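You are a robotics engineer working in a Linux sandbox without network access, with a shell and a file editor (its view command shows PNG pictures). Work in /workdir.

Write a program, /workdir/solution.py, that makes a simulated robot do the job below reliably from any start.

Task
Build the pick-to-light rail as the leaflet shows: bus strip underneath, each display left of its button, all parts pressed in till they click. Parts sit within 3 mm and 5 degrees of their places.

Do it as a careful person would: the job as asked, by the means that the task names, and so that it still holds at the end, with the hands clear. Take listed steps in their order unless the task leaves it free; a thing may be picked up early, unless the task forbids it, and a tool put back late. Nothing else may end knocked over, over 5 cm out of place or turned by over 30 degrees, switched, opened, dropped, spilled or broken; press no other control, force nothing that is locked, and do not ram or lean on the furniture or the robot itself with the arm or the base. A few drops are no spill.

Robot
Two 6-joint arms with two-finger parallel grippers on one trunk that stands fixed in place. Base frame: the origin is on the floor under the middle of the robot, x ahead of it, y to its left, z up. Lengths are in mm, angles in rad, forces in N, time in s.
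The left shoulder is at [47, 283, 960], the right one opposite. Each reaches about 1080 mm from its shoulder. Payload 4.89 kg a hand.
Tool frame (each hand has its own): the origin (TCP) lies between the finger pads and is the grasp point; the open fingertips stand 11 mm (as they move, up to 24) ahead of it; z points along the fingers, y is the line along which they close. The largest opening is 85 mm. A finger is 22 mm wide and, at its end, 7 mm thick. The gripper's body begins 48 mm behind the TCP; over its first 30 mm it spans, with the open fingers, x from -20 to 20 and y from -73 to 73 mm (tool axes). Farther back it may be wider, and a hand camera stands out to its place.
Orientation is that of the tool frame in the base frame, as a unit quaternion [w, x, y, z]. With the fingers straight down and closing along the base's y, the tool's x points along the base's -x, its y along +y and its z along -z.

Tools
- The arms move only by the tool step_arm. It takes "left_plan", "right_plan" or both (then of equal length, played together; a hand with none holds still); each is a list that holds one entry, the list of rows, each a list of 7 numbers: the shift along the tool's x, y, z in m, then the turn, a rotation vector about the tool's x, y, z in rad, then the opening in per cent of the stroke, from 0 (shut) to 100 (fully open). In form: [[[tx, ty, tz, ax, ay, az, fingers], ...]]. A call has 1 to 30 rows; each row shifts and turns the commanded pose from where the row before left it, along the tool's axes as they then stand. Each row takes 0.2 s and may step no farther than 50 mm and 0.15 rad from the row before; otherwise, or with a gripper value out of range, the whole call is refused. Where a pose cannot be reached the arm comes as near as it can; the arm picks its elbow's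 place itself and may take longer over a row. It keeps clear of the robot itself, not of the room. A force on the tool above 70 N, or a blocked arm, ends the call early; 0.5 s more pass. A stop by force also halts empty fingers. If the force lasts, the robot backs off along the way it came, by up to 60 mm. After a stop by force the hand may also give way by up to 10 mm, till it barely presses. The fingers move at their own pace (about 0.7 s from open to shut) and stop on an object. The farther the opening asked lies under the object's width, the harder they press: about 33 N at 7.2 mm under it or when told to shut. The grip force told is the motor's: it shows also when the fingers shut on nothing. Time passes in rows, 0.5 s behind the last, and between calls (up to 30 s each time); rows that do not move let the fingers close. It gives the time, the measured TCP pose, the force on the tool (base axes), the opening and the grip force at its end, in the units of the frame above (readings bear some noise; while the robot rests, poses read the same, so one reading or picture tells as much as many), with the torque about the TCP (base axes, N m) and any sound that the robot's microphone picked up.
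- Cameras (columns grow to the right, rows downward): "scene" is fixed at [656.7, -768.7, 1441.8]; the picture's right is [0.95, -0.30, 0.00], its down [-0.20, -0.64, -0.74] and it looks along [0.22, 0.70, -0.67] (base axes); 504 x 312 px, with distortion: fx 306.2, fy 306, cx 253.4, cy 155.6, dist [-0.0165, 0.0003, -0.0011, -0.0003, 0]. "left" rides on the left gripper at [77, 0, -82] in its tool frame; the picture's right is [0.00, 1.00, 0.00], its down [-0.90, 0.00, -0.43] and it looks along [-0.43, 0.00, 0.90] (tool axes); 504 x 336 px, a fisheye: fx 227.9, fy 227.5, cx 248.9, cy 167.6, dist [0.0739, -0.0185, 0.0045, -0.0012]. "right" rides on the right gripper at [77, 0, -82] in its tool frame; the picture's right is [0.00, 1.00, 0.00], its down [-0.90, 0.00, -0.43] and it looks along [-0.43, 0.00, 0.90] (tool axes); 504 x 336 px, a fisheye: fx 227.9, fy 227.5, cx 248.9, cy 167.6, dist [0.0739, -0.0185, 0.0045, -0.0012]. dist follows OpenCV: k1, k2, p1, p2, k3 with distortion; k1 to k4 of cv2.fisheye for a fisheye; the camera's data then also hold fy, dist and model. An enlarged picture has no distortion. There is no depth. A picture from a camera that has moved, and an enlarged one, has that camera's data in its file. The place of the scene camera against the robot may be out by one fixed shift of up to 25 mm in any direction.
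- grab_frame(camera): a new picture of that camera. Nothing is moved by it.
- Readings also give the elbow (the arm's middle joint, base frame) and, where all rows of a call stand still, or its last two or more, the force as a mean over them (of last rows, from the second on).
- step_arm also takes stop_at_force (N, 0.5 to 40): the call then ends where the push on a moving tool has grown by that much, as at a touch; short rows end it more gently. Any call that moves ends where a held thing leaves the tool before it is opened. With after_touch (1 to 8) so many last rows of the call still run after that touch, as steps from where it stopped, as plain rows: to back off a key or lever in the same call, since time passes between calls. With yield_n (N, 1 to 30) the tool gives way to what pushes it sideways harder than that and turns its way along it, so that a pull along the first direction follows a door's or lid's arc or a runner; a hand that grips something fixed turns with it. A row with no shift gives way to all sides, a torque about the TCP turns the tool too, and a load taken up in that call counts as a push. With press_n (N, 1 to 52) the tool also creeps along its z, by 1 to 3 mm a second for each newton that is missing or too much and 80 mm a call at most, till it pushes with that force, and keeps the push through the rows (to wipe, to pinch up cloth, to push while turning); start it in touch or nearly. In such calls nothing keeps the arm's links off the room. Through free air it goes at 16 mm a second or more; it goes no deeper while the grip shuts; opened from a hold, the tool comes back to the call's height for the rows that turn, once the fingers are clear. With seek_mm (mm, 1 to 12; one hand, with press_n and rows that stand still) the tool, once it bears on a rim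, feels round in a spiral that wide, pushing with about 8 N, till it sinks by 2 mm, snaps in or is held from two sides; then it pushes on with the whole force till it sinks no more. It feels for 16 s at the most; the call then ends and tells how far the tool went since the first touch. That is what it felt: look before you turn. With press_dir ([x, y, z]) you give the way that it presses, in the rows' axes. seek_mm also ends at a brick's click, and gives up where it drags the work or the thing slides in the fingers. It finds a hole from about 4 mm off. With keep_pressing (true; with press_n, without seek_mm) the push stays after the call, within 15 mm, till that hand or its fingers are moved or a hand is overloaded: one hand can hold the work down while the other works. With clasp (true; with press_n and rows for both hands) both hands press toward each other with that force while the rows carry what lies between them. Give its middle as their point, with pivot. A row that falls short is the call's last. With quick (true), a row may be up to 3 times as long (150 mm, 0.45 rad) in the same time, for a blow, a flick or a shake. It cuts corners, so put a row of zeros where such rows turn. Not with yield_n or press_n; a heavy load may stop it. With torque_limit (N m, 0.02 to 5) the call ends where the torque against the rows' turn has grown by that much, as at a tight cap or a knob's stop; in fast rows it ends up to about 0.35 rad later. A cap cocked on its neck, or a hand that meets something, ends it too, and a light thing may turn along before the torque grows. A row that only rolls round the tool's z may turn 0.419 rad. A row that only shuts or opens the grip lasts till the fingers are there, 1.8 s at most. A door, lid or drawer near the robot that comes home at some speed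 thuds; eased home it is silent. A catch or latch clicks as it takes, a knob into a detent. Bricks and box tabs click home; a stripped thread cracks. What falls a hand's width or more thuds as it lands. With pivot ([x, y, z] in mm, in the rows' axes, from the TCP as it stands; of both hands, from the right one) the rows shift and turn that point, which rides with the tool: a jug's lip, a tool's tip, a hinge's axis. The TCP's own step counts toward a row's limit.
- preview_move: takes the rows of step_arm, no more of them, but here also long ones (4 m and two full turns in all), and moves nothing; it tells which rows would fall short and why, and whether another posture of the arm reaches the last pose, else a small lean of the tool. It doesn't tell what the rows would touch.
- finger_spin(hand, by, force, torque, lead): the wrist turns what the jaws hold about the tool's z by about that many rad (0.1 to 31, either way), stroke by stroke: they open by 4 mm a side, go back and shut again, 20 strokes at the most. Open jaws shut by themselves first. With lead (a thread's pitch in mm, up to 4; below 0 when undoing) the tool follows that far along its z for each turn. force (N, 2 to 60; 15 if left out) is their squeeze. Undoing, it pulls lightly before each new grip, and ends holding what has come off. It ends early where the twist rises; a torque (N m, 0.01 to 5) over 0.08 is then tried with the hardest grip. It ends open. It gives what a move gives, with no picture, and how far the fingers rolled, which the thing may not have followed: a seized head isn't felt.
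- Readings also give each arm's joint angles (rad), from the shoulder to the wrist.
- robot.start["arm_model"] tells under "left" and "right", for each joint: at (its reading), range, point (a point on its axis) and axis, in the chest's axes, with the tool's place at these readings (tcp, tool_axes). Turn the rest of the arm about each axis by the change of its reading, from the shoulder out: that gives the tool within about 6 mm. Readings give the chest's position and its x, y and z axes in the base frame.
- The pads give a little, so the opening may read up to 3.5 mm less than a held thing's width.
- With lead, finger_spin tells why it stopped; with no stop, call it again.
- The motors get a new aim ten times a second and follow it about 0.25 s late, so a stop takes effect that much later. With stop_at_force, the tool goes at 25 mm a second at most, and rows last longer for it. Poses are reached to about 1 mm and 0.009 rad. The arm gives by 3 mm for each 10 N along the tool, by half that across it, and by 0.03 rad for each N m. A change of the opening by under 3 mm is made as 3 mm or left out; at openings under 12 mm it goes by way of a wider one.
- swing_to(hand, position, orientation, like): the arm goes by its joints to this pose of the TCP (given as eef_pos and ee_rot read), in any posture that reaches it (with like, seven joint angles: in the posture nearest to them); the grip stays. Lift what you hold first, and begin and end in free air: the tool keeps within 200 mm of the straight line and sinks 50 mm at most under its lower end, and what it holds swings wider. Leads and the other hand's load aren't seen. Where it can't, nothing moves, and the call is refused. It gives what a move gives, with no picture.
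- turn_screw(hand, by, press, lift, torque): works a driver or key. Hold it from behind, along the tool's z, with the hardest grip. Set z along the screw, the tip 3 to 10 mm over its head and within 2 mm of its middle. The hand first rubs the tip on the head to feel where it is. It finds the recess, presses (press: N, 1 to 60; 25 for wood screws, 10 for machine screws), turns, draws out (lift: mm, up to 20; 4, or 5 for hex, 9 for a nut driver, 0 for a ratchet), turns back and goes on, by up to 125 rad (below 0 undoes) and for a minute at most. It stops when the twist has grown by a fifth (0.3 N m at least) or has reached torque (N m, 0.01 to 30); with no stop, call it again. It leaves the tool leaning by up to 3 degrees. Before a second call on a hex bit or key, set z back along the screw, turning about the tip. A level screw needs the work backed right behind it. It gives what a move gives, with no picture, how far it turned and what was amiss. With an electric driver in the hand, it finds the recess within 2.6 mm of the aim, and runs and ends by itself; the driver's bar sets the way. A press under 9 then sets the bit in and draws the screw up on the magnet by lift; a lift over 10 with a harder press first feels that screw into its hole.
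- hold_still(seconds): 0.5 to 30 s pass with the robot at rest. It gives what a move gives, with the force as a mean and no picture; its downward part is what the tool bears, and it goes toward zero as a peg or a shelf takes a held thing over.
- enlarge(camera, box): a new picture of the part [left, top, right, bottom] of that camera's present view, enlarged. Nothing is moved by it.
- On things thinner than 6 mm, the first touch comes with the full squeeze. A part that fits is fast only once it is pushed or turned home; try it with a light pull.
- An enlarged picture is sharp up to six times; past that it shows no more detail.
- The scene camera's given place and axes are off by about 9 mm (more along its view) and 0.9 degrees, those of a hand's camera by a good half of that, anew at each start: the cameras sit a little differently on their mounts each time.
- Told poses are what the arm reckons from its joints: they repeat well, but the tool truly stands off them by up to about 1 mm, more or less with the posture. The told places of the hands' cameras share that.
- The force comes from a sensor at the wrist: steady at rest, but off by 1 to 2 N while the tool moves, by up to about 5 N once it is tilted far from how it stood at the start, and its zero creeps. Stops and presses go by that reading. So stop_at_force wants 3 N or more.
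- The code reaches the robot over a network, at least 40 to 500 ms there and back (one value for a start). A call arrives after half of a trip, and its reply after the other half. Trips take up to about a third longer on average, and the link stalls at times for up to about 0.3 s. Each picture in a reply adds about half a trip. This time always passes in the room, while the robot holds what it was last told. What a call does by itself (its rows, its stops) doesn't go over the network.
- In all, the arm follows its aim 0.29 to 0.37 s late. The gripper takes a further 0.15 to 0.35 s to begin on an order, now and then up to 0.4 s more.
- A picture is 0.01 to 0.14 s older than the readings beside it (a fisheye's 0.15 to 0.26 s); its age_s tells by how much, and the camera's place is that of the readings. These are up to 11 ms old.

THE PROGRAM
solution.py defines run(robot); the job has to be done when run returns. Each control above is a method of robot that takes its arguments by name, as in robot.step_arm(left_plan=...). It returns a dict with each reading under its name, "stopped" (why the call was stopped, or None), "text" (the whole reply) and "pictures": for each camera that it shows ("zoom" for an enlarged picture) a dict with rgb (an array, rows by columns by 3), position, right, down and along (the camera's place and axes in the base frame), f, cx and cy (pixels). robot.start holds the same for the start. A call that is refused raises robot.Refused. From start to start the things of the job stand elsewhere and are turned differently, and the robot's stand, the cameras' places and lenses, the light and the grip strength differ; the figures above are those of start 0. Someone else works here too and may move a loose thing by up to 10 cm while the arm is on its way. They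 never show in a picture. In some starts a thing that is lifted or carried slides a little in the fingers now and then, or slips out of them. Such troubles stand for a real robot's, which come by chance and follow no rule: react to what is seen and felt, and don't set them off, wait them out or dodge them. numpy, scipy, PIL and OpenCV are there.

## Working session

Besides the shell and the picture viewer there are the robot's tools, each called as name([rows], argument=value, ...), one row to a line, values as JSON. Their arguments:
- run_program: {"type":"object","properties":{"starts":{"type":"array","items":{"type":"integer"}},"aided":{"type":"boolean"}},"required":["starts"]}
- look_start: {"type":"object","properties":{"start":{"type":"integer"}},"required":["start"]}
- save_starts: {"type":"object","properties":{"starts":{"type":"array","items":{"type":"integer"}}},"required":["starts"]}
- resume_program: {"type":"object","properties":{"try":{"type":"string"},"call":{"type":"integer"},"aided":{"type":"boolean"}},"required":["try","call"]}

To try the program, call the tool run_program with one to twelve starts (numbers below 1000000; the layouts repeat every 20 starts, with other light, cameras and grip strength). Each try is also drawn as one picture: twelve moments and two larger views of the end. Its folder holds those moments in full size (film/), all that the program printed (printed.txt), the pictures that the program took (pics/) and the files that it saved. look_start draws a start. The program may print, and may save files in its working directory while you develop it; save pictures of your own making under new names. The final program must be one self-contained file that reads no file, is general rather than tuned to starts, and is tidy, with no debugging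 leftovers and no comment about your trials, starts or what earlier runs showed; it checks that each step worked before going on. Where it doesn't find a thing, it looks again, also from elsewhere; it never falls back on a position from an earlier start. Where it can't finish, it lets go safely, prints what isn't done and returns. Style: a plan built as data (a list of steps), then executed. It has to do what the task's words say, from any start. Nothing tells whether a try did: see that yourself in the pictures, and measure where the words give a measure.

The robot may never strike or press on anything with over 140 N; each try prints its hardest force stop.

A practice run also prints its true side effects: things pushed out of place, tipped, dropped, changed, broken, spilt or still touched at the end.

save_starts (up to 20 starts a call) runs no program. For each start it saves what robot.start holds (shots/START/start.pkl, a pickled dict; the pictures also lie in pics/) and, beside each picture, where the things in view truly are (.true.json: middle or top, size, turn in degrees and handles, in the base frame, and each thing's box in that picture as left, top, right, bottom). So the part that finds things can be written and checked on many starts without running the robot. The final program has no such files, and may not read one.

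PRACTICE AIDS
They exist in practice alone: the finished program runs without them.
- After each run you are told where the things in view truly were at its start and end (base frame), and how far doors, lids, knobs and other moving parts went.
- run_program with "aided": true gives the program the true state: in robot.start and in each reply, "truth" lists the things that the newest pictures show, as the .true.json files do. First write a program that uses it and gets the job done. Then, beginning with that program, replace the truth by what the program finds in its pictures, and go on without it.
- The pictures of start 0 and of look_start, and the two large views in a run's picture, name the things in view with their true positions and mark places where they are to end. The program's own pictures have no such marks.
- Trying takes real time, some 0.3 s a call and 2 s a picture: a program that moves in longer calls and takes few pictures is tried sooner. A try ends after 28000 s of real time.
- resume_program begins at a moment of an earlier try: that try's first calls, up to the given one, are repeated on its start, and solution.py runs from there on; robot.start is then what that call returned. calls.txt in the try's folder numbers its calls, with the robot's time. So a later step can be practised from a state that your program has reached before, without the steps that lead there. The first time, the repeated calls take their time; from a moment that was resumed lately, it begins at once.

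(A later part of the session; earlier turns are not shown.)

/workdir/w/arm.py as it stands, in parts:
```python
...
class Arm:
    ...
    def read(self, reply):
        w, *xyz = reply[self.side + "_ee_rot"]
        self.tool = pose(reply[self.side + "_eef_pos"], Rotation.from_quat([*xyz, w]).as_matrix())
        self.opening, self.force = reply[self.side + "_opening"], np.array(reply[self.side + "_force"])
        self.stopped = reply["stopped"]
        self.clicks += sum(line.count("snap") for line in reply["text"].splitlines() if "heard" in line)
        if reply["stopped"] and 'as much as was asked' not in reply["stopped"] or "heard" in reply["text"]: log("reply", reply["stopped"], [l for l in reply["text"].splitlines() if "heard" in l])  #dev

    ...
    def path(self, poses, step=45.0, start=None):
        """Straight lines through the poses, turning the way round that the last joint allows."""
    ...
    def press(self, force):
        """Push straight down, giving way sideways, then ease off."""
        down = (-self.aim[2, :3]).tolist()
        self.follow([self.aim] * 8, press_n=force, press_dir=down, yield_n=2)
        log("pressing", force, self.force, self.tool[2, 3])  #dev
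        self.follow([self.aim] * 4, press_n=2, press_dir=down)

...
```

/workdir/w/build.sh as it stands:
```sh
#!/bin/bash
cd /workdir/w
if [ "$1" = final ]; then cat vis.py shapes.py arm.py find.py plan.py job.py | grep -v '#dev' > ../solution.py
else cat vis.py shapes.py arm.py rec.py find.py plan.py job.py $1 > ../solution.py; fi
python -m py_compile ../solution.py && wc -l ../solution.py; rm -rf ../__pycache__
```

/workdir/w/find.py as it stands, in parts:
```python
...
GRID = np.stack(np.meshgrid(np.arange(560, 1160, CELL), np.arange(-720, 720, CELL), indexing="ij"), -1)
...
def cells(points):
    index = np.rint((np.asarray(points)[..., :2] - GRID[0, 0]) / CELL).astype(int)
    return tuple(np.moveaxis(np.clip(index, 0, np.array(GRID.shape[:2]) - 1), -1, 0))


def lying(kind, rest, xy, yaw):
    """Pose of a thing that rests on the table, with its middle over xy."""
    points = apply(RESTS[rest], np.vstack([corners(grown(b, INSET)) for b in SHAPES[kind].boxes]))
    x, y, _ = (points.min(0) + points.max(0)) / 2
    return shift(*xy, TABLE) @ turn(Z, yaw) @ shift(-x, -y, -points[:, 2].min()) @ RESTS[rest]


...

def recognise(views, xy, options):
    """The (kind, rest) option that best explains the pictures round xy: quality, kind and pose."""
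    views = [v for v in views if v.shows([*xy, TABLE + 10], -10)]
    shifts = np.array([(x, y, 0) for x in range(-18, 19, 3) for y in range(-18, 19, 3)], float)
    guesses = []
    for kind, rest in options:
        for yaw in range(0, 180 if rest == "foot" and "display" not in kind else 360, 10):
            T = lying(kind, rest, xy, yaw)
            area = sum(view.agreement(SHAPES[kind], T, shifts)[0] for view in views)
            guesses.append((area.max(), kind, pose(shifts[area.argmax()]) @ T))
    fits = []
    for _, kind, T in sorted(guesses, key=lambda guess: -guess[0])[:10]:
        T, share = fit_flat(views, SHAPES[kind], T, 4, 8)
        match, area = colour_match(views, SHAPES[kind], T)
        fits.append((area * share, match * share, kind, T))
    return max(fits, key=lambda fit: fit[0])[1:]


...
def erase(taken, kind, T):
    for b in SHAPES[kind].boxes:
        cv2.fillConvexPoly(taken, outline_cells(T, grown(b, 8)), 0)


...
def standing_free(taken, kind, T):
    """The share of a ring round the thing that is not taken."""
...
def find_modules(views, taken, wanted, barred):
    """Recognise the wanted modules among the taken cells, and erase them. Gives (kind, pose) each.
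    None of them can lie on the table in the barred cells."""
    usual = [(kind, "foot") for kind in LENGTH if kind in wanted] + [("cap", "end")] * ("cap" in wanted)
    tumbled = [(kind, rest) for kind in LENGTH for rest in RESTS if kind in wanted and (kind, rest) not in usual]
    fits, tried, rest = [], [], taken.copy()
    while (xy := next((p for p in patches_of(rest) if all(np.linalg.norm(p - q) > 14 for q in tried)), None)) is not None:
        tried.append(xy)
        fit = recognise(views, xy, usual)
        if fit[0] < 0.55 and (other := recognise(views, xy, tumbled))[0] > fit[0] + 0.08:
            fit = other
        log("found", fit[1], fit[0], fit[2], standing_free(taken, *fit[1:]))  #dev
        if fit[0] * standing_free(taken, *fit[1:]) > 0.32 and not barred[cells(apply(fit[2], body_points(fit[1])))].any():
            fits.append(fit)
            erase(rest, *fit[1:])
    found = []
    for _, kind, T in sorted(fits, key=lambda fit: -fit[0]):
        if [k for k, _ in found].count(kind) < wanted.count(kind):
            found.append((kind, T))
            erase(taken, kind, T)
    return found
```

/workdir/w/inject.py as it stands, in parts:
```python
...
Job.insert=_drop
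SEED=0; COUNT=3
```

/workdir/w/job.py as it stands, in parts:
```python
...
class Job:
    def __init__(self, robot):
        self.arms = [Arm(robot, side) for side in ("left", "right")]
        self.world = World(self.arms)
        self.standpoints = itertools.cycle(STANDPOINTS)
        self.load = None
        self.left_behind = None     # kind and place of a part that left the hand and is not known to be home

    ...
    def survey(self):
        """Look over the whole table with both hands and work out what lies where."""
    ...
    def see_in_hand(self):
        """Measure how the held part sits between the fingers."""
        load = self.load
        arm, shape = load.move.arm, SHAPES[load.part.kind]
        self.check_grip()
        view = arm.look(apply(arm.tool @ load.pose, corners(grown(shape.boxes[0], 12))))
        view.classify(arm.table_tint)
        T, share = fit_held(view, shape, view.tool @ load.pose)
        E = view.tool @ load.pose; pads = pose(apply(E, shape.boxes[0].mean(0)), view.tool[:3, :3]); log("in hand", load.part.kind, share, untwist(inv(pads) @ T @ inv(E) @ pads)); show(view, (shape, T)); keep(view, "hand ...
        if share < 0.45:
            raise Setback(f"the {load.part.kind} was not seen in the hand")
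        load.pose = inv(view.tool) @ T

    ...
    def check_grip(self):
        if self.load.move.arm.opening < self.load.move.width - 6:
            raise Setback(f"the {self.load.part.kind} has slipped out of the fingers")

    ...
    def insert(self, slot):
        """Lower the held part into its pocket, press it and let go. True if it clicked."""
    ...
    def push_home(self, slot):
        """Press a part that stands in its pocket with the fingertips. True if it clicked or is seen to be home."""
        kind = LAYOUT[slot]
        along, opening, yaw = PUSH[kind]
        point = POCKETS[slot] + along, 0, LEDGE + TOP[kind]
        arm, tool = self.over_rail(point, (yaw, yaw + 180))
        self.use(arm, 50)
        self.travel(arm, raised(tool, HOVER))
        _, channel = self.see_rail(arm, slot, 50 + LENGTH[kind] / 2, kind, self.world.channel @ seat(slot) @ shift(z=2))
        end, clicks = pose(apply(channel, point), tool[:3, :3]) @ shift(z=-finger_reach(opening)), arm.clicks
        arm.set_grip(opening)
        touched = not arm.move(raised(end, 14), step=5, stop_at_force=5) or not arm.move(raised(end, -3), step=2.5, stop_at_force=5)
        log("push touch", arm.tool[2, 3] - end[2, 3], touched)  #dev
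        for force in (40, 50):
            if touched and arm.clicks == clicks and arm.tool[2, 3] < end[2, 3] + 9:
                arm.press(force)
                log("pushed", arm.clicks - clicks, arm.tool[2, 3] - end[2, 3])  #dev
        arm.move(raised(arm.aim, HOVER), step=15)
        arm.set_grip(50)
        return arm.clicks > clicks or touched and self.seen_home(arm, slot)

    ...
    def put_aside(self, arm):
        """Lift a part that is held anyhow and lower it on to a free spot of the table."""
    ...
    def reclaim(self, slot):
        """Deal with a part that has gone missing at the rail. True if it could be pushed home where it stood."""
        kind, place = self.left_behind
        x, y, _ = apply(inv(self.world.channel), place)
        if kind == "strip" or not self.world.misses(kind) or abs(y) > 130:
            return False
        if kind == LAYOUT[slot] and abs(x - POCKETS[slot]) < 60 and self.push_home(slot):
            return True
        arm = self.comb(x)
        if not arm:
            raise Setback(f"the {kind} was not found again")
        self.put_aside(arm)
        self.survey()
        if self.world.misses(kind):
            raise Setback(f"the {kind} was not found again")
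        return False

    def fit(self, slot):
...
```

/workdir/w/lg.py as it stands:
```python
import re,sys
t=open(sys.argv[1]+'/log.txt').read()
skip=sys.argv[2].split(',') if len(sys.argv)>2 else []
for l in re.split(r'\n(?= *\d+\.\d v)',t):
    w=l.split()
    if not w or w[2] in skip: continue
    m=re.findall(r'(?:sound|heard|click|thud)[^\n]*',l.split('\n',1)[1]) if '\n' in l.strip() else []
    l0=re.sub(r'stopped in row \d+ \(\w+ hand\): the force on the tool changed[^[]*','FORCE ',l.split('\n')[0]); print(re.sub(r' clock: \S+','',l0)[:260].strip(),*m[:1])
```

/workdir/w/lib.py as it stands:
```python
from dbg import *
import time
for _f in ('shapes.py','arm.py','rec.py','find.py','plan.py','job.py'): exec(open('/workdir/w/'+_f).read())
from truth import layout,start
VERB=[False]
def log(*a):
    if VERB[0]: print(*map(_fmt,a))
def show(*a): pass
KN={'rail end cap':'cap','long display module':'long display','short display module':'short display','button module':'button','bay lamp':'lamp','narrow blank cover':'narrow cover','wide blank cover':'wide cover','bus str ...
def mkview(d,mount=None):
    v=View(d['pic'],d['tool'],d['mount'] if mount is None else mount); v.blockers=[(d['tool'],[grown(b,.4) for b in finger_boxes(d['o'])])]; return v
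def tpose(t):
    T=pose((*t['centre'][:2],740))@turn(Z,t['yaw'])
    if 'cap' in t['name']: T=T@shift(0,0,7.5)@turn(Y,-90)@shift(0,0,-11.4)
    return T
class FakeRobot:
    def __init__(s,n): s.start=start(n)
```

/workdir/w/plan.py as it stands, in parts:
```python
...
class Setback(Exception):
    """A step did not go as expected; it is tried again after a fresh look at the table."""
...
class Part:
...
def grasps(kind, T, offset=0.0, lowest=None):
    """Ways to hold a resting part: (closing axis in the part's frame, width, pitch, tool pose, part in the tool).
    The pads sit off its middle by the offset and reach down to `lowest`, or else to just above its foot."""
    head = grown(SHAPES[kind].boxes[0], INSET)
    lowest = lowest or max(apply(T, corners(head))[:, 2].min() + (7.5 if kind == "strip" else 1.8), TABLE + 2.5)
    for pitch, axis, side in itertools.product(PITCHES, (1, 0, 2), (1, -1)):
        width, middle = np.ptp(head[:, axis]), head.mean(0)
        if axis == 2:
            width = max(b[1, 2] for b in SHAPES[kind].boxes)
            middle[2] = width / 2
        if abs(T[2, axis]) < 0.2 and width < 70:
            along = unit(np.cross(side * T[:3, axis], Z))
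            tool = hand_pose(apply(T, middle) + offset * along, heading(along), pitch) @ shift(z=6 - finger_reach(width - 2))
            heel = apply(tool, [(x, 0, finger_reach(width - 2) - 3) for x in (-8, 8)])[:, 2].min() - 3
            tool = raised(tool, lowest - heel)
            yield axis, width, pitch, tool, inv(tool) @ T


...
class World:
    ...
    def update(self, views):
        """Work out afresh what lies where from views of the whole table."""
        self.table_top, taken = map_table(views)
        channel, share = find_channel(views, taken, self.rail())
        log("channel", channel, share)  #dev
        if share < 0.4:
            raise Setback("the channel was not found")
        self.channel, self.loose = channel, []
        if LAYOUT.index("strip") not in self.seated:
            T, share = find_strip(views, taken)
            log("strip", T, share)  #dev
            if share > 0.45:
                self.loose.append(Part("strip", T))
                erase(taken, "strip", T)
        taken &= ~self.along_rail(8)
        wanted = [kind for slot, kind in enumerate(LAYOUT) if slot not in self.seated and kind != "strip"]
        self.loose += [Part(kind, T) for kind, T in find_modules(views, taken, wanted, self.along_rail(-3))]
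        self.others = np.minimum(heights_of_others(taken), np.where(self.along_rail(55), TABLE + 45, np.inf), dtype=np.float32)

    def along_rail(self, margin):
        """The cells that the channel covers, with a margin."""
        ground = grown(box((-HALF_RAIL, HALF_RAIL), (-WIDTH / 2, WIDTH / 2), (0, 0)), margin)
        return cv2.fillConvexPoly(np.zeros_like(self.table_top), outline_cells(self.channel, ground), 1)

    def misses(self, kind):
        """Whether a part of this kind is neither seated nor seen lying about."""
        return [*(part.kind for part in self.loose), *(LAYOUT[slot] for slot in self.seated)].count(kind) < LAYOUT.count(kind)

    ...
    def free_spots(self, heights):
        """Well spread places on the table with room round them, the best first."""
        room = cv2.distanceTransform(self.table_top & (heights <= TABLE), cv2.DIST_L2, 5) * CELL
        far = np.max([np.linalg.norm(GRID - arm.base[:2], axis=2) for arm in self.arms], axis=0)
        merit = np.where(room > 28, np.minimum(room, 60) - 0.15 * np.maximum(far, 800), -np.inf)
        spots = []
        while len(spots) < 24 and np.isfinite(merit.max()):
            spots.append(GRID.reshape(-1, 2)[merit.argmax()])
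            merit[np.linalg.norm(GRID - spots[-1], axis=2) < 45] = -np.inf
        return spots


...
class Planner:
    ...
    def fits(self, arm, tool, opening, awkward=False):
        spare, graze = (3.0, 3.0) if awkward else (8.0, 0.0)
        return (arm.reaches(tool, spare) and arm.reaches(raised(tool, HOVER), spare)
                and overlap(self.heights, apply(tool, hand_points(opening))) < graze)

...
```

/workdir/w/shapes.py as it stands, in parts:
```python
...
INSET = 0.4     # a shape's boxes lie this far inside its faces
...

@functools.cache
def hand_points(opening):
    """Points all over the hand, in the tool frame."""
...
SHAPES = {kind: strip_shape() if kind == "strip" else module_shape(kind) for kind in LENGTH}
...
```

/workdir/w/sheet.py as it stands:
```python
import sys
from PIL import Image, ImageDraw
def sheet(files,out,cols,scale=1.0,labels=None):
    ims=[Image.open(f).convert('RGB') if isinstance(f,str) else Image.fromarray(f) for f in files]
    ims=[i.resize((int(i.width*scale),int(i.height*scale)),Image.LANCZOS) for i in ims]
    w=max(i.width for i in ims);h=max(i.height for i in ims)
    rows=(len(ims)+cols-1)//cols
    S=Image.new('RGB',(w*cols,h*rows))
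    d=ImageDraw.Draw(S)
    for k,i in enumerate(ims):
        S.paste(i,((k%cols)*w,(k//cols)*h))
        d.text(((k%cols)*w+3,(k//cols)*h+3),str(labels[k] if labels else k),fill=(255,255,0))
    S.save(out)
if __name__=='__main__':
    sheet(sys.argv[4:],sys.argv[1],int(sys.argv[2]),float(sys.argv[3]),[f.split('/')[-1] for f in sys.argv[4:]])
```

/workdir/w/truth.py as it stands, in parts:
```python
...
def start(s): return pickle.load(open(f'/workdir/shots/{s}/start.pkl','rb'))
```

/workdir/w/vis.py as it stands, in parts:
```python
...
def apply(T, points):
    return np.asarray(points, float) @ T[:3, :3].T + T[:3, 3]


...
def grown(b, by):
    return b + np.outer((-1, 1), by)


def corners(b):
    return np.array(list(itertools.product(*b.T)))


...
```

View /tmp/s.png

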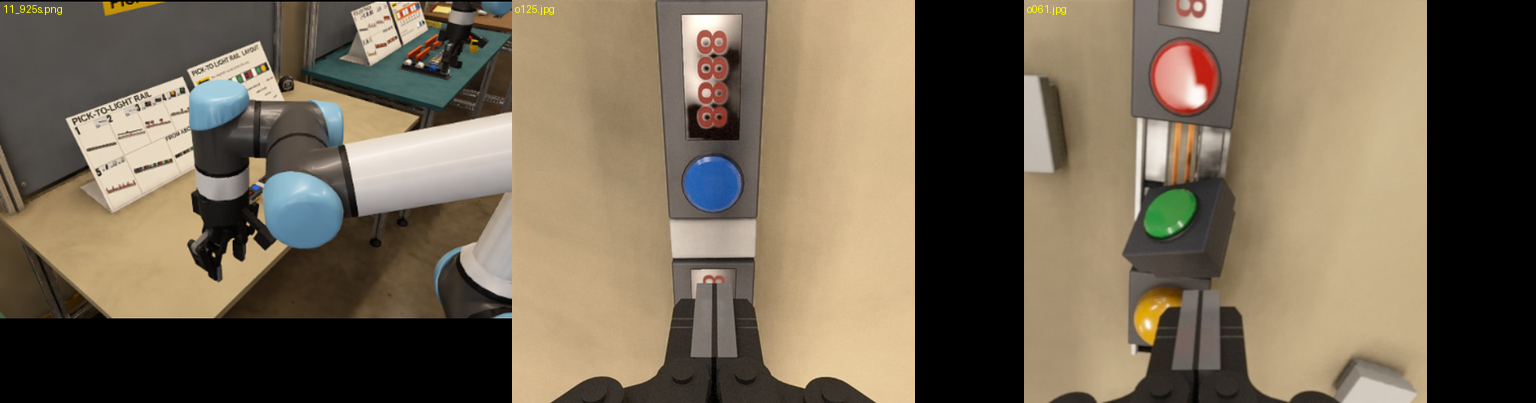

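```bash
cd /workdir; python w/lg.py runs/020_start18 travel,pressing,channel | awk '$1>330 && $1<340' | cut -c1-130; python w/lg.py runs/020_start18 travel,pressing,channel,found | awk '$1>600 && $1<860' | cut -c1-150; grep -h "push touch" runs/01[89]*/log.txt | awk '{printf "%s ",$5}'; R=runs/020_start18; python w/sheet.py /tmp/s.png 3 0.8 $R/o025.jpg $R/o091.jpg $R/o092.jpg
```

```text
335.8 v065 found lamp 0.52 <629.3 63.2 740.0|79.7 0.0 -0.0> 0.98
335.8 v065 found button 0.73 <885.3 34.7 740.0|55.4 -0.0 0.0> 0.97
335.8 v065 found button 0.79 <944.4 -404.6 740.0|33.3 -0.0 -0.0> 0.97
335.8 v065 found cap 0.63 <656.2 -112.7 747.5|4.9 -90.0 0.0> 0.50
335.8 v065 found wide cover 0.62 <940.0 -153.9 740.0|-5.3 0.0 0.0> 1.00
335.8 v065 found wide cover 0.72 <854.7 -307.6 740.0|174.7 0.0 0.0> 1.00
335.8 v065 found cap 0.82 <740.8 -358.3 747.5|144.6 -90.0 0.0> 1.00
335.8 v065 found cap 0.77 <893.0 149.6 747.5|39.7 -90.0 0.0> 1.00
335.8 v065 found narrow cover 0.64 <987.1 99.3 740.0|23.7 0.0 0.0> 1.00
335.8 v065 found narrow cover 0.87 <823.3 320.7 740.0|179.1 -0.0 0.0> 1.00
335.8 v065 found wide cover 0.28 <1176.8 41.5 740.0|-8.3 -0.0 -0.0> 0.51
335.8 v065 SETBACK fit the short display in place 9 from the arrow the short display was not found again
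609.8 v090 move short display 8 left False 41 <654.6 -108.9 766.4|94.3 0.0 0.0> <669.5 -126.0 760.0|-85.7 -0.0 90.0>
641.4 v091 pick short display left 0.89 0.93 [-0.98 -0.37 0.50 0.06 0.44 0.13]
646.5 v091 gripped -3.70 [-1.30 -0.30 0.20] [-0.09 -0.06 1.01 -0.14 -0.05 0.10]
648.1 v092 in hand short display 0.38 [-0.45 0.02 0.25 0.01 0.11 -0.04]
648.1 v092 SETBACK fit the short display in place 9 from the arrow the short display was not seen in the hand
651.0 v093 in hand short display 0.38 [-0.49 0.10 0.28 0.03 0.16 0.01]
678.0 v105 SETBACK fit the short display in place 9 from the arrow no short display was found
717.6 v117 move short display 8 left False 71 <637.4 -110.3 763.9|4.6 -38.0 0.0> <653.8 -110.1 740.0|-40.4 0.0 0.0>
744.5 v118 pick short display left 0.94 0.82 [-0.59 -0.54 -0.65 0.13 0.22 0.04]
750.4 v118 gripped 0.10 [-0.10 0.10 0.30] [0.46 -0.19 -0.51 0.20 0.03 0.06]
754.8 v119 in hand short display 0.97 [-0.17 0.02 -0.31 -0.05 -0.00 0.07]
758.9 v119 set down True [-0.11 -0.16 -0.88 -0.04 0.11 -0.05]
762.1 v119 move short display 8 right True 54 <653.8 -110.1 772.6|-40.4 0.0 0.0> <810.2 -78.1 750.0|-85.4 0.0 -0.0>
771.4 v120 pick short display right 0.92 0.88 [0.64 -0.31 -0.51 -0.01 0.03 -0.10]
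776.5 v120 gripped 0.10 [-0.30 -0.60 1.30] [-0.30 0.33 0.37 -0.26 -0.06 0.02]
779.3 v121 in hand short display 0.94 [-0.06 0.10 0.11 0.20 0.06 0.04]
779.3 v122 rail 0.88 [0.39 -0.61 -0.23 -0.08 0.00 0.02]
784.4 v122 touch True [-0.27 0.17 5.32 -0.06 0.11 -0.17]
786.8 v122 reply None ['heard: snap']
788.4 v122 press 26 1 [1.50 1.10 2.50] [0.18 0.09 -0.58 0.03 0.18 -0.01]
791.5 v122 move lamp 11 right True 54 <629.7 63.0 772.6|80.2 0.0 0.0> <819.3 -199.1 750.0|94.6 0.0 0.0>
797.5 v123 pick lamp right 0.93 0.54 [0.48 1.20 -0.68 -0.01 0.03 -0.12]
803.3 v123 gripped 0.10 [-0.50 0.10 1.00] [0.44 0.27 -0.30 0.00 0.13 0.07]
807.2 v124 in hand lamp 0.97 [-0.14 0.05 3.30 0.11 0.20 0.10]
807.2 v125 rail 0.79 [-0.45 0.28 -0.30 -0.03 -0.02 0.11]
812.8 v125 touch True [0.42 0.00 0.83 0.02 0.04 0.29]
815.2 v125 reply None ['heard: snap']
816.8 v125 press 26 1 [2.10 0.70 2.90] [0.42 1.10 -0.27 -0.14 0.05 0.04]
819.9 v125 move button 6 left True 54 <885.4 34.6 772.6|55.6 0.0 0.0> <803.9 -9.3 750.0|94.7 0.0 0.0>
828.4 v126 pick button left 0.93 0.92 [0.79 0.53 -0.58 0.00 -0.05 -0.18]
834.5 v126 gripped 0.10 [-0.60 -0.60 0.20] [-0.56 0.22 0.30 -0.09 -0.26 -0.15]
837.5 v126 INJECT drop button 6 [-14.54 8.15]
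841.8 v127 INJECT view
841.8 v127 SETBACK fit the button in place 7 from the arrow injected drop
4.59 2.97 2.44 2.55 1.77 1.25 1.69 0.99 2.00 2.11 2.98 2.48 1.84 2.00 1.08 2.91 2.30 2.78 2.89 3.69 2.02 2.84 
```

View /tmp/s.png

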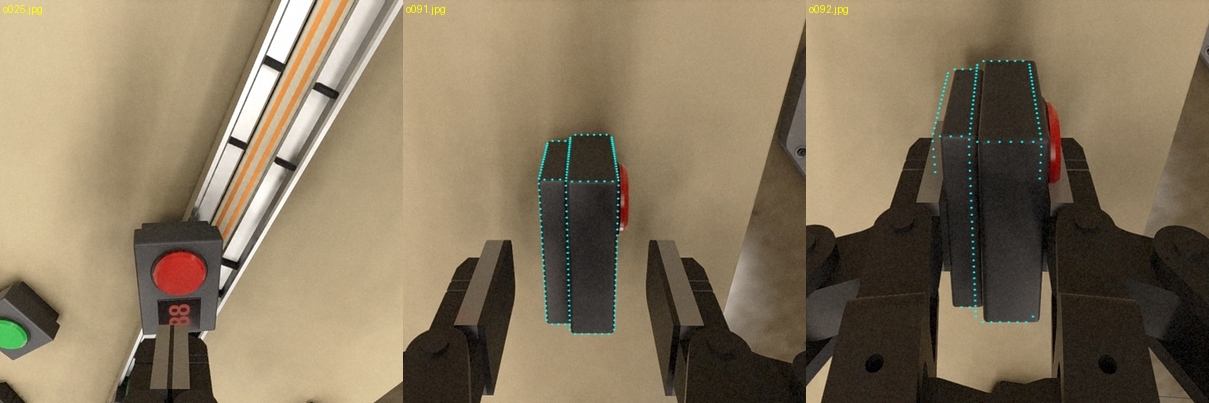

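```bash
cd /workdir/w; python - <<'E'
def sub(f,a,b):
    s=open(f).read(); assert s.count(a)==1,(f,a,s.count(a)); open(f,'w').write(s.replace(a,b))
sub('shapes.py','''@functools.cache
def body_points(kind):''','''def bulk(kind):
    """The corners of what a part can rest on or be held by: a knob gives no hold, but the lamp's dome does."""
    return np.vstack([corners(grown(b, INSET)) for b in SHAPES[kind].boxes[:None if kind == "lamp" else 2]])


@functools.cache
def body_points(kind):''')
sub('find.py','np.vstack([corners(grown(b, INSET)) for b in SHAPES[kind].boxes]))','bulk(kind))')
sub('plan.py','width = max(b[1, 2] for b in SHAPES[kind].boxes)','width = bulk(kind)[:, 2].max()')
s=open('find.py').read()
a=s.index('        fit = recognise(views, xy, usual)'); b=s.index('            fits.append(fit)\n            erase(rest')
s=s[:a]+'''        fit = recognise(views, taken, xy, usual)
        if fit[0] < 0.55 and (other := recognise(views, taken, xy, tumbled))[0] > fit[0] + 0.08:
            fit = other
        log("found", fit[1], fit[0], fit[2], standing_free(taken, *fit[1:]))  #dev
        if fit[0] > 0.32 and not barred[cells(apply(fit[2], body_points(fit[1])))].any():
'''+s[b:]
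open('find.py','w').write(s)
sub('find.py','def recognise(views, xy, options):','def recognise(views, taken, xy, options):')
sub('find.py','''    return max(fits, key=lambda fit: fit[0])[1:]
''','''    _, quality, kind, T = max(fits, key=lambda fit: fit[0])
    return quality * standing_free(taken, kind, T), kind, T
''')
sub('plan.py','''        self.loose += [Part(kind, T) for kind, T in find_modules(views, taken, wanted, self.along_rail(-3))]
''','''        barred = self.along_rail(-3) | (self.distances().min(0) > 1085)
        self.loose += [Part(kind, T) for kind, T in find_modules(views, taken, wanted, barred)]
''')
sub('plan.py','''    def misses(self, kind):''','''    def distances(self):
        """How far each cell is from each shoulder."""
        return np.array([np.linalg.norm(GRID - arm.base[:2], axis=2) for arm in self.arms])

    def misses(self, kind):''')
sub('plan.py','''        far = np.max([np.linalg.norm(GRID - arm.base[:2], axis=2) for arm in self.arms], axis=0)
        merit = np.where(room > 28, np.minimum(room, 60) - 0.15 * np.maximum(far, 800), -np.inf)
''','''        merit = np.where(room > 28, np.minimum(room, 60) - 0.15 * np.maximum(self.distances().max(0), 800), -np.inf)
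''')
sub('job.py','''            self.check_grip()
            arm.press(10''','''            self.check_grip()
            if arm.tool[2, 3] > end[2, 3] + 16:
                raise Setback(f"something lies in the place of the {kind}")
            arm.press(10''')
sub('job.py','arm.tool[2, 3] < end[2, 3] + 9:','arm.tool[2, 3] < end[2, 3] + 6:')
sub('job.py','''        self.put_aside(arm)
        self.survey()
        if self.world.misses(kind):
            raise Setback(f"the {kind} was not found again")
        return False
''','''        self.put_aside(arm)
        self.left_behind = None
        self.survey()
        return False
''')
E
grep -n "def standing_free" -A8 find.py | head -3; python - <<'E'
import sys; sys.path.insert(0,'/workdir/w')
from lib import *
r=FakeRobot(0); print([Arm.__init__.__name__], np.add(r.start["chest position"], r.start["arm_model"]['left']["point"][0]))
E
sed -i 's/SEED=0; COUNT=3/SEED=1; COUNT=4/' inject.py; ./build.sh inject.py
```

```text
171:def standing_free(taken, kind, T):
172-    """The share of a ring round the thing that is not taken."""
173-    ring = np.zeros_like(taken)
['__init__'] [ 60.1 420.1 960. ]
1469 ../solution.py
```

```bash
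cd /workdir/w; sed -i 's/self.distances().min(0) > 1085/self.distances().min(0) > 1100/' plan.py; ./build.sh inject.py
```

```text
1469 ../solution.py
```

run_program(starts=[19,0,2,7,11], aided=true)

```text
start 19: the program ran to its end; ended at 1827 s after 791 calls; force stops 0; side effects: none; picture: runs/021_start19/film.png
truly, at the start (base frame, mm): light rail channel middle [813.0, 50.0, 749.0], turned -90.0 degrees; bus strip middle [724.0, 129.0, 754.0], turned 81.0 degrees; rail end cap middle [647.0, -182.0, 748.0], turned 26.0 degrees; long display module middle [827.0, -337.0, 751.0], turned 39.0 degrees; narrow blank cover middle [915.0, 92.0, 749.0], turned 68.0 degrees; short display module middle [889.0, 508.0, 751.0], turned 45.0 degrees; wide blank cover middle [924.0, -367.0, 749.0], turned -44.0 degrees; button module middle [893.0, -33.0, 751.0], turned -74.0 degrees; narrow blank cover middle [970.0, -68.0, 749.0], turned 67.0 degrees; short display module middle [945.0, -228.0, 751.0], turned -153.0 degrees; wide blank cover middle [787.0, 421.0, 749.0], turned -150.0 degrees; button module middle [927.0, 350.0, 751.0], turned -135.0 degrees; bay lamp middle [619.0, 179.0, 757.0], turned -119.0 degrees; rail end cap middle [988.0, 168.0, 748.0], turned 118.0 degrees
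truly, at the end (base frame, mm): light rail channel middle [808.0, 57.0, 749.0], turned -90.0 degrees; bus strip middle [808.0, 58.0, 757.0], turned -90.0 degrees; rail end cap middle [808.0, -179.0, 762.0], turned 90.0 degrees; long display module middle [808.0, 243.0, 762.0], turned -90.0 degrees; narrow blank cover middle [915.0, 92.0, 749.0], turned 68.0 degrees; short display module middle [808.0, 151.0, 762.0], turned -90.0 degrees; wide blank cover middle [898.0, -276.0, 749.0], turned -55.0 degrees; button module middle [656.0, -133.0, 752.0], turned -91.0 degrees; narrow blank cover middle [970.0, -68.0, 749.0], turned 67.0 degrees; short display module middle [808.0, -27.0, 761.0], turned -90.0 degrees; wide blank cover middle [799.0, 80.0, 771.0], turned -31.0 degrees; button module middle [808.0, -106.0, 761.0], turned -90.0 degrees; bay lamp middle [808.0, -148.0, 767.0], turned -90.0 degrees; rail end cap middle [808.0, 293.0, 762.0], turned 90.0 degrees
fit the strip in place 5 from the arrow: injected drop
fit the short display in place 4 from the arrow: injected drop
fit the lamp in place 12 from the arrow: injected drop
fit the wide cover in place 6 from the arrow: injected drop
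fit the wide cover in place 6 from the arrow: the arm was stopped on its way: stopped in row 8 (right hand): the held thing left the tool; the commanded pose is now the measured one
fit the wide cover in place 6 from the arrow: the wide cover was not found again
fit the wide cover in place 6 from the arrow: the wide cover was not found again
fit the wide cover in place 6 from the arrow: the wide cover was not found again
fit the wide cover in place 6 from the arrow: the wide cover was not found again
fit the wide cover in place 6 from the arrow: the wide cover was not found again
Not done: fit the wide cover in place 6 from the arrow; fit the wide cover in place 10 from the arrow; fit the narrow cover in place 3 from the arrow; fit the narrow cover in place 8 from the arrow

start 0: the program ran to its end; ended at 1204 s after 533 calls; force stops 0; side effects: none; picture: runs/021_start0/film.png
truly, at the start (base frame, mm): light rail channel middle [843.0, -38.0, 749.0], turned -84.0 degrees; bus strip middle [734.0, 32.0, 754.0], turned -90.0 degrees; rail end cap middle [691.0, -260.0, 748.0], turned 138.0 degrees; long display module middle [966.0, -358.0, 751.0], turned -132.0 degrees; narrow blank cover middle [871.0, 467.0, 749.0], turned -136.0 degrees; short display module middle [702.0, 324.0, 751.0], turned -158.0 degrees; wide blank cover middle [963.0, -219.0, 749.0], turned -3.0 degrees; button module middle [1038.0, -46.0, 751.0], turned -144.0 degrees; narrow blank cover middle [948.0, 76.0, 749.0], turned -71.0 degrees; short display module middle [785.0, -431.0, 751.0], turned -56.0 degrees; wide blank cover middle [835.0, 272.0, 749.0], turned -31.0 degrees; button module middle [674.0, 65.0, 751.0], turned 119.0 degrees; bay lamp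 middle [914.0, 327.0, 757.0], turned 162.0 degrees; rail end cap middle [954.0, 257.0, 748.0], turned 86.0 degrees
truly, at the end (base frame, mm): light rail channel middle [835.0, -37.0, 749.0], turned -84.0 degrees; bus strip middle [835.0, -38.0, 757.0], turned -84.0 degrees; rail end cap middle [860.0, -272.0, 762.0], turned 96.0 degrees; long display module middle [816.0, 148.0, 762.0], turned -84.0 degrees; narrow blank cover middle [821.0, 95.0, 760.0], turned -84.0 degrees; short display module middle [825.0, 56.0, 762.0], turned -84.0 degrees; wide blank cover middle [833.0, -18.0, 760.0], turned 96.0 degrees; button module middle [852.0, -199.0, 762.0], turned -84.0 degrees; narrow blank cover middle [840.0, -82.0, 760.0], turned -84.0 degrees; short display module middle [844.0, -121.0, 762.0], turned -83.0 degrees; wide blank cover middle [849.0, -165.0, 760.0], turned -84.0 degrees; button module middle [837.0, -52.0, 762.0], turned 96.0 degrees; bay lamp middle [857.0, -241.0, 767.0], turned 96.0 degrees; rail end cap middle [810.0, 197.0, 762.0], turned 96.0 degrees
fit the strip in place 5 from the arrow: injected drop
fit the strip in place 5 from the arrow: the arm was stopped on its way: stopped in row 6 (left hand): the held thing left the tool; the commanded pose is now the measured one
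fit the short display in place 9 from the arrow: injected drop
fit the lamp in place 12 from the arrow: injected drop
fit the narrow cover in place 8 from the arrow: no narrow cover was found
fit the narrow cover in place 8 from the arrow: injected drop
fit the narrow cover in place 8 from the arrow: the narrow cover was not gripped
The rail is built.

start 2: the program ran to its end; ended at 1023 s after 515 calls; force stops 0; side effects: none; picture: runs/021_start2/film.png
truly, at the start (base frame, mm): light rail channel middle [812.0, 6.0, 749.0], turned -91.0 degrees; bus strip middle [648.0, 25.0, 754.0], turned 95.0 degrees; rail end cap middle [946.0, 111.0, 748.0], turned -72.0 degrees; long display module middle [675.0, -317.0, 751.0], turned -77.0 degrees; narrow blank cover middle [735.0, 181.0, 749.0], turned 173.0 degrees; short display module middle [667.0, 386.0, 751.0], turned 22.0 degrees; wide blank cover middle [882.0, -120.0, 749.0], turned 57.0 degrees; button module middle [936.0, -225.0, 751.0], turned -172.0 degrees; narrow blank cover middle [889.0, 122.0, 749.0], turned -30.0 degrees; short display module middle [727.0, -60.0, 751.0], turned -6.0 degrees; wide blank cover middle [914.0, 294.0, 749.0], turned -3.0 degrees; button module middle [928.0, 214.0, 751.0], turned -20.0 degrees; bay lamp middle [750.0, 349.0, 757.0], turned -33.0 degrees; rail end cap middle [961.0, -101.0, 748.0], turned 159.0 degrees
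truly, at the end (base frame, mm): light rail channel middle [801.0, 7.0, 749.0], turned -91.0 degrees; bus strip middle [801.0, 7.0, 757.0], turned -91.0 degrees; rail end cap middle [806.0, 243.0, 762.0], turned -91.0 degrees; long display module middle [805.0, 193.0, 762.0], turned -92.0 degrees; narrow blank cover middle [804.0, 140.0, 760.0], turned -92.0 degrees; short display module middle [799.0, -77.0, 761.0], turned -92.0 degrees; wide blank cover middle [801.0, 26.0, 760.0], turned 89.0 degrees; button module middle [797.0, -156.0, 762.0], turned -91.0 degrees; narrow blank cover middle [800.0, -38.0, 760.0], turned -92.0 degrees; short display module middle [803.0, 101.0, 762.0], turned -92.0 degrees; wide blank cover middle [798.0, -122.0, 760.0], turned 89.0 degrees; button module middle [800.0, -8.0, 762.0], turned -91.0 degrees; bay lamp middle [796.0, -198.0, 767.0], turned -91.0 degrees; rail end cap middle [795.0, -229.0, 762.0], turned 89.0 degrees
fit the long display in place 2 from the arrow: injected drop
fit the long display in place 2 from the arrow: the arm was stopped on its way: stopped in row 5 (left hand): the held thing left the tool; the commanded pose is now the measured one
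fit the lamp in place 12 from the arrow: injected drop
fit the button in place 11 from the arrow: injected drop
fit the cap in place 1 from the arrow: injected drop
The rail is built.

start 7: the program ran to its end; ended at 1001 s after 518 calls; force stops 0; side effects: none; picture: runs/021_start7/film.png
truly, at the start (base frame, mm): light rail channel middle [822.0, 266.0, 749.0], turned -85.0 degrees; bus strip middle [615.0, 120.0, 754.0], turned 93.0 degrees; rail end cap middle [723.0, -8.0, 748.0], turned 115.0 degrees; long display module middle [748.0, -339.0, 751.0], turned 143.0 degrees; narrow blank cover middle [952.0, 28.0, 749.0], turned -6.0 degrees; short display module middle [708.0, 366.0, 751.0], turned 40.0 degrees; wide blank cover middle [630.0, -159.0, 749.0], turned 52.0 degrees; button module middle [867.0, -228.0, 751.0], turned -70.0 degrees; narrow blank cover middle [967.0, 108.0, 749.0], turned 79.0 degrees; short display module middle [705.0, -131.0, 751.0], turned 73.0 degrees; wide blank cover middle [896.0, 448.0, 749.0], turned 176.0 degrees; button module middle [717.0, 57.0, 751.0], turned -110.0 degrees; bay lamp middle [932.0, 304.0, 757.0], turned -165.0 degrees; rail end cap middle [738.0, 526.0, 748.0], turned 169.0 degrees
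truly, at the end (base frame, mm): light rail channel middle [819.0, 266.0, 749.0], turned -85.0 degrees; bus strip middle [819.0, 266.0, 757.0], turned -85.0 degrees; rail end cap middle [838.0, 31.0, 762.0], turned 95.0 degrees; long display module middle [804.0, 451.0, 762.0], turned -86.0 degrees; narrow blank cover middle [952.0, 28.0, 749.0], turned -6.0 degrees; short display module middle [812.0, 360.0, 762.0], turned -86.0 degrees; wide blank cover middle [630.0, -159.0, 749.0], turned 52.0 degrees; button module middle [832.0, 104.0, 761.0], turned -85.0 degrees; narrow blank cover middle [967.0, 108.0, 749.0], turned 79.0 degrees; short display module middle [826.0, 182.0, 761.0], turned -85.0 degrees; wide blank cover middle [865.0, 303.0, 755.0], turned 101.0 degrees; button module middle [820.0, 251.0, 761.0], turned -86.0 degrees; bay lamp middle [835.0, 62.0, 767.0], turned 95.0 degrees; rail end cap middle [800.0, 501.0, 762.0], turned -86.0 degrees
fit the short display in place 4 from the arrow: injected drop
fit the button in place 7 from the arrow: injected drop
fit the button in place 11 from the arrow: there is no clear way for the arm
fit the wide cover in place 6 from the arrow: injected drop
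fit the wide cover in place 6 from the arrow: the wide cover is no longer where it was
fit the wide cover in place 6 from the arrow: the wide cover is no longer where it was
fit the wide cover in place 6 from the arrow: the wide cover is no longer where it was
fit the wide cover in place 6 from the arrow: the wide cover is no longer where it was
fit the wide cover in place 6 from the arrow: the wide cover is no longer where it was
fit the wide cover in place 6 from the arrow: the wide cover is no longer where it was
Not done: fit the wide cover in place 6 from the arrow; fit the wide cover in place 10 from the arrow; fit the narrow cover in place 3 from the arrow; fit the narrow cover in place 8 from the arrow

start 11: the program ran to its end; ended at 412 s after 151 calls; force stops 0; side effects: none; picture: runs/021_start11/film.png
truly, at the start (base frame, mm): light rail channel middle [832.0, 22.0, 749.0], turned -91.0 degrees; bus strip middle [758.0, 28.0, 754.0], turned -93.0 degrees; rail end cap middle [920.0, 156.0, 748.0], turned 46.0 degrees; long display module middle [867.0, -352.0, 751.0], turned -44.0 degrees; narrow blank cover middle [981.0, 53.0, 749.0], turned -102.0 degrees; short display module middle [683.0, 49.0, 751.0], turned -75.0 degrees; wide blank cover middle [948.0, -440.0, 749.0], turned 34.0 degrees; button module middle [1026.0, -211.0, 751.0], turned 171.0 degrees; narrow blank cover middle [923.0, -145.0, 749.0], turned 97.0 degrees; short display module middle [751.0, -390.0, 751.0], turned 0.0 degrees; wide blank cover middle [963.0, -30.0, 749.0], turned -169.0 degrees; button module middle [941.0, 246.0, 751.0], turned -10.0 degrees; bay lamp middle [714.0, 340.0, 757.0], turned -178.0 degrees; rail end cap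 middle [1010.0, 186.0, 748.0], turned 1.0 degrees
truly, at the end (base frame, mm): light rail channel middle [832.0, 22.0, 749.0], turned -91.0 degrees; bus strip middle [786.0, -14.0, 754.0], turned -89.0 degrees; rail end cap middle [920.0, 156.0, 748.0], turned 46.0 degrees; long display module middle [867.0, -352.0, 751.0], turned -44.0 degrees; narrow blank cover middle [981.0, 53.0, 749.0], turned -102.0 degrees; short display module middle [683.0, 49.0, 751.0], turned -75.0 degrees; wide blank cover middle [948.0, -440.0, 749.0], turned 34.0 degrees; button module middle [1026.0, -211.0, 751.0], turned 171.0 degrees; short display module middle [751.0, -390.0, 751.0], turned 0.0 degrees; wide blank cover middle [963.0, -30.0, 749.0], turned -169.0 degrees; button module middle [941.0, 246.0, 751.0], turned -10.0 degrees; bay lamp middle [714.0, 340.0, 757.0], turned -178.0 degrees; rail end cap middle [1010.0, 186.0, 748.0], turned 1.0 degrees
fit the strip in place 5 from the arrow: injected drop
fit the strip in place 5 from the arrow: no strip was found
fit the strip in place 5 from the arrow: no strip was found
fit the strip in place 5 from the arrow: no strip was found
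fit the strip in place 5 from the arrow: no strip was found
fit the strip in place 5 from the arrow: no strip was found
fit the strip in place 5 from the arrow: no strip was found
Not done: fit the strip in place 5 from the arrow; fit the long display in place 2 from the arrow; fit the short display in place 4 from the arrow; fit the short display in place 9 from the arrow; fit the lamp in place 12 from the arrow; fit the button in place 7 from the arrow; fit the button in place 11 from the arrow; fit the cap in place 1 from the arrow; fit the cap in place 13 from the arrow; fit the wide cover in place 6 from the arrow; fit the wide cover in place 10 from the arrow; fit the narrow cover in place 3 from the arrow; fit the narrow cover in place 8 from the arrow
```

```bash
cd /workdir; python w/lg.py runs/021_start19 travel,pressing,channel,found | awk '/INJECT drop wide/{n=26} n-->0' | cut -c1-170; echo; python w/lg.py runs/021_start7 travel,pressing,channel | awk '/INJECT drop wide/{n=16} n-->0' | cut -c1-150;  python w/lg.py runs/021_start7 pressing,channel,found | grep -B5 "no clear way" | cut -c1-150; echo;  python w/lg.py runs/021_start11 travel,pressing,found | grep -E "strip|INJ" | cut -c1-150
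```

```text
963.0 v121 INJECT drop wide cover 5 [9.21 -11.09]
967.9 v122 INJECT view
967.9 v122 SETBACK fit the wide cover in place 6 from the arrow injected drop
1015.4 v135 rail 0.68 [-1.05 -0.27 -0.13 -0.15 -0.07 0.06]
1022.5 v135 push touch 18.71 True
1026.3 v136 rail 0.73 [0.08 -0.16 -0.34 -0.11 -0.07 -0.02]
1026.3 v136 seat wide cover 0.43 [0.12 -0.05 6.58 -0.02 0.17 0.08]
1038.3 v136 comb -10.53 0 <807.0 59.5 798.7|-90.3 0.0 0.0> 3.28 0.00 [0.00 -1.70 5.20]
1039.6 v136 reply stopped in row 3 (right hand): the held thing left the tool; the commanded pose is now the measured one []
1047.2 v136 comb -19.50 0 <807.1 68.5 784.3|-90.3 0.0 0.0> 0.88 40.00 [1.80 -2.20 2.10]
1049.7 v136 reply None ['heard: pop, thud']
1057.3 v136 put aside <656.0 -112.2 775.2|-90.4 -0.1 -0.2> 40.00 FORCE
1090.3 v148 move wide cover 5 right True 54 <923.5 -366.0 772.6|135.8 0.0 0.0> <808.0 75.8 750.0|89.9 0.0 -0.0>
1111.8 v149 pick wide cover right 0.91 0.93 [0.14 0.55 -0.15 -0.00 -0.02 -0.29]
1118.0 v149 gripped 0.00 [-0.10 0.20 -0.10] [-0.34 -0.52 -0.47 -0.00 0.02 -0.05]
1120.5 v149 reply stopped in row 8 (right hand): the held thing left the tool; the commanded pose is now the measured one []
1120.5 v149 stopped at <923.1 -365.9 772.7|135.6 -0.0 -0.0> <877.7 -193.3 824.7|117.8 0.0 0.3> <808.0 76.1 811.0|89.9 0.0 0.0> 0.00
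1120.5 v149 SETBACK fit the wide cover in place 6 from the arrow the arm was stopped on its way: stopped in row 8 (right hand): the held thing left the tool; the commande
1177.3 v161 comb 249.05 0 <807.4 -193.1 798.7|-90.2 0.0 0.0> 0.18 0.00 [-0.30 0.10 0.30]
1185.9 v161 comb 236.00 0 <807.4 -180.0 798.7|-90.2 0.0 0.0> -0.02 0.00 [0.30 0.70 0.50]
1195.4 v161 comb 231.05 0 <807.5 -175.1 808.1|-90.2 0.0 0.0> 0.18 0.00 [-0.20 0.50 0.30]
1203.8 v161 comb 213.05 0 <807.5 -157.1 809.3|-90.2 0.0 0.0> -0.22 0.00 [-0.10 0.30 0.10]
1212.1 v161 comb 205.00 0 <807.5 -149.0 809.3|-90.2 0.0 0.0> -0.02 0.00 [-0.30 0.20 -0.10]
1220.6 v161 comb 195.05 0 <807.6 -139.1 809.3|-90.2 0.0 0.0> -0.22 0.00 [-0.30 0.60 -0.10]
1229.7 v161 comb 177.05 0 <807.6 -121.1 802.8|-90.2 0.0 0.0> -0.42 0.00 [-0.30 0.20 0.60]
1239.2 v161 comb 163.00 0 <807.7 -107.0 802.8|-90.2 0.0 0.0> 0.18 0.00 [-0.40 0.10 0.10]

735.9 v118 INJECT drop wide cover 5 [12.73 38.88]
740.6 v119 INJECT view
740.6 v119 SETBACK fit the wide cover in place 6 from the arrow injected drop
768.7 v131 found wide cover 0.79 <630.6 -159.3 740.0|52.0 -0.0 0.0> 1.00
768.7 v131 found narrow cover 0.88 <967.3 108.3 740.0|77.9 0.0 -0.0> 1.00
768.7 v131 found narrow cover 0.60 <952.4 28.6 740.0|173.4 -0.0 -0.0> 1.00
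768.7 v131 found wide cover 0.75 <867.3 294.6 755.0|-79.2 -90.0 0.0> 1.00
768.7 v131 move wide cover 5 left False 33 <865.6 303.7 766.7|10.8 0.0 0.0> <657.7 -88.7 755.0|-79.2 -90.0 0.0>
784.8 v132 pick wide cover left 0.65 0.13 [-0.21 -0.20 -0.98 0.21 0.08 -0.04]
784.8 v132 SETBACK fit the wide cover in place 6 from the arrow the wide cover is no longer where it was
809.4 v144 found wide cover 0.78 <630.6 -158.8 740.0|51.8 -0.0 -0.0> 1.00
809.4 v144 found narrow cover 0.66 <952.8 28.4 740.0|173.3 -0.0 0.0> 0.98
809.4 v144 found narrow cover 0.88 <967.6 108.3 740.0|79.1 -0.0 -0.0> 0.99
809.4 v144 found wide cover 0.67 <867.4 294.1 755.0|99.9 90.0 0.0> 1.00
809.4 v144 move wide cover 5 left False 32 <865.9 303.2 766.7|9.9 0.0 0.0> <657.5 -88.7 755.0|99.9 90.0 0.0>
825.4 v145 pick wide cover left 0.70 -0.11 [0.34 0.56 -0.67 -1.05 -0.10 -0.04]
489.0 v088 move button 10 right True 54 <869.0 -231.3 773.7|-69.6 10.0 -0.0> <832.5 103.6 750.0|94.4 0.0 0.0>
489.0 v088 travel left 1 71.85
493.1 v088 travel right 1 53.55
496.7 v089 pick button right 0.93 0.90 [-0.59 -0.27 -0.01 -0.02 0.06 -0.12]
502.8 v089 gripped 0.20 [0.30 0.00 2.80] [0.88 0.42 -0.71 -0.17 -0.17 0.14]
502.8 v089 SETBACK fit the button in place 11 from the arrow there is no clear way for the arm

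30.1 v013 strip <758.5 28.6 740.0|-92.5 -0.0 -0.0> 0.88
30.1 v013 move strip 4 left True 39 <760.7 78.5 778.8|177.5 0.0 0.0> <832.4 22.1 743.0|-91.1 0.0 0.0>
71.0 v014 pick strip left 0.93 0.89 [0.40 -0.05 0.53 0.17 0.02 0.11]
77.0 v014 INJECT plan {9, 10, 11, 4}
79.3 v014 INJECT drop strip 4 [35.60 -33.60]
83.7 v015 INJECT view
83.7 v015 SETBACK fit the strip in place 5 from the arrow injected drop
111.6 v027 strip <774.5 84.7 740.0|101.3 -0.0 0.0> 0.43
111.6 v027 SETBACK fit the strip in place 5 from the arrow no strip was found
163.7 v039 strip <793.7 -11.5 740.0|-79.6 0.0 0.0> 0.41
163.7 v039 SETBACK fit the strip in place 5 from the arrow no strip was found
217.0 v051 strip <797.9 -12.2 740.0|-78.4 0.0 -0.0> 0.39
217.0 v051 SETBACK fit the strip in place 5 from the arrow no strip was found
272.0 v063 strip <793.6 -13.1 740.0|-79.1 0.0 0.0> 0.44
272.0 v063 SETBACK fit the strip in place 5 from the arrow no strip was found
323.9 v075 strip <793.0 -11.8 743.7|-79.8 -0.3 -0.5> 0.43
323.9 v075 SETBACK fit the strip in place 5 from the arrow no strip was found
377.0 v087 strip <793.7 -11.9 743.1|-79.9 -0.4 0.3> 0.41
377.0 v087 SETBACK fit the strip in place 5 from the arrow no strip was found
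```

```bash
cd /workdir; python w/lg.py runs/021_start11 | grep -E "channel" | cut -c1-150 | head -4; python w/sheet.py /tmp/s.png 3 0.8 runs/021_start19/o122.jpg runs/021_start7/o132.jpg runs/021_start11/o015.jpg
```

```text
30.1 v013 channel <832.4 22.1 740.0|-91.1 0.0 0.0> 0.97
111.6 v027 channel <832.3 22.0 740.0|-91.1 0.0 0.0> 0.95
163.7 v039 channel <832.4 22.1 740.0|-91.1 0.0 0.0> 0.95
217.0 v051 channel <832.4 22.1 740.0|-91.1 0.0 0.0> 0.96
```

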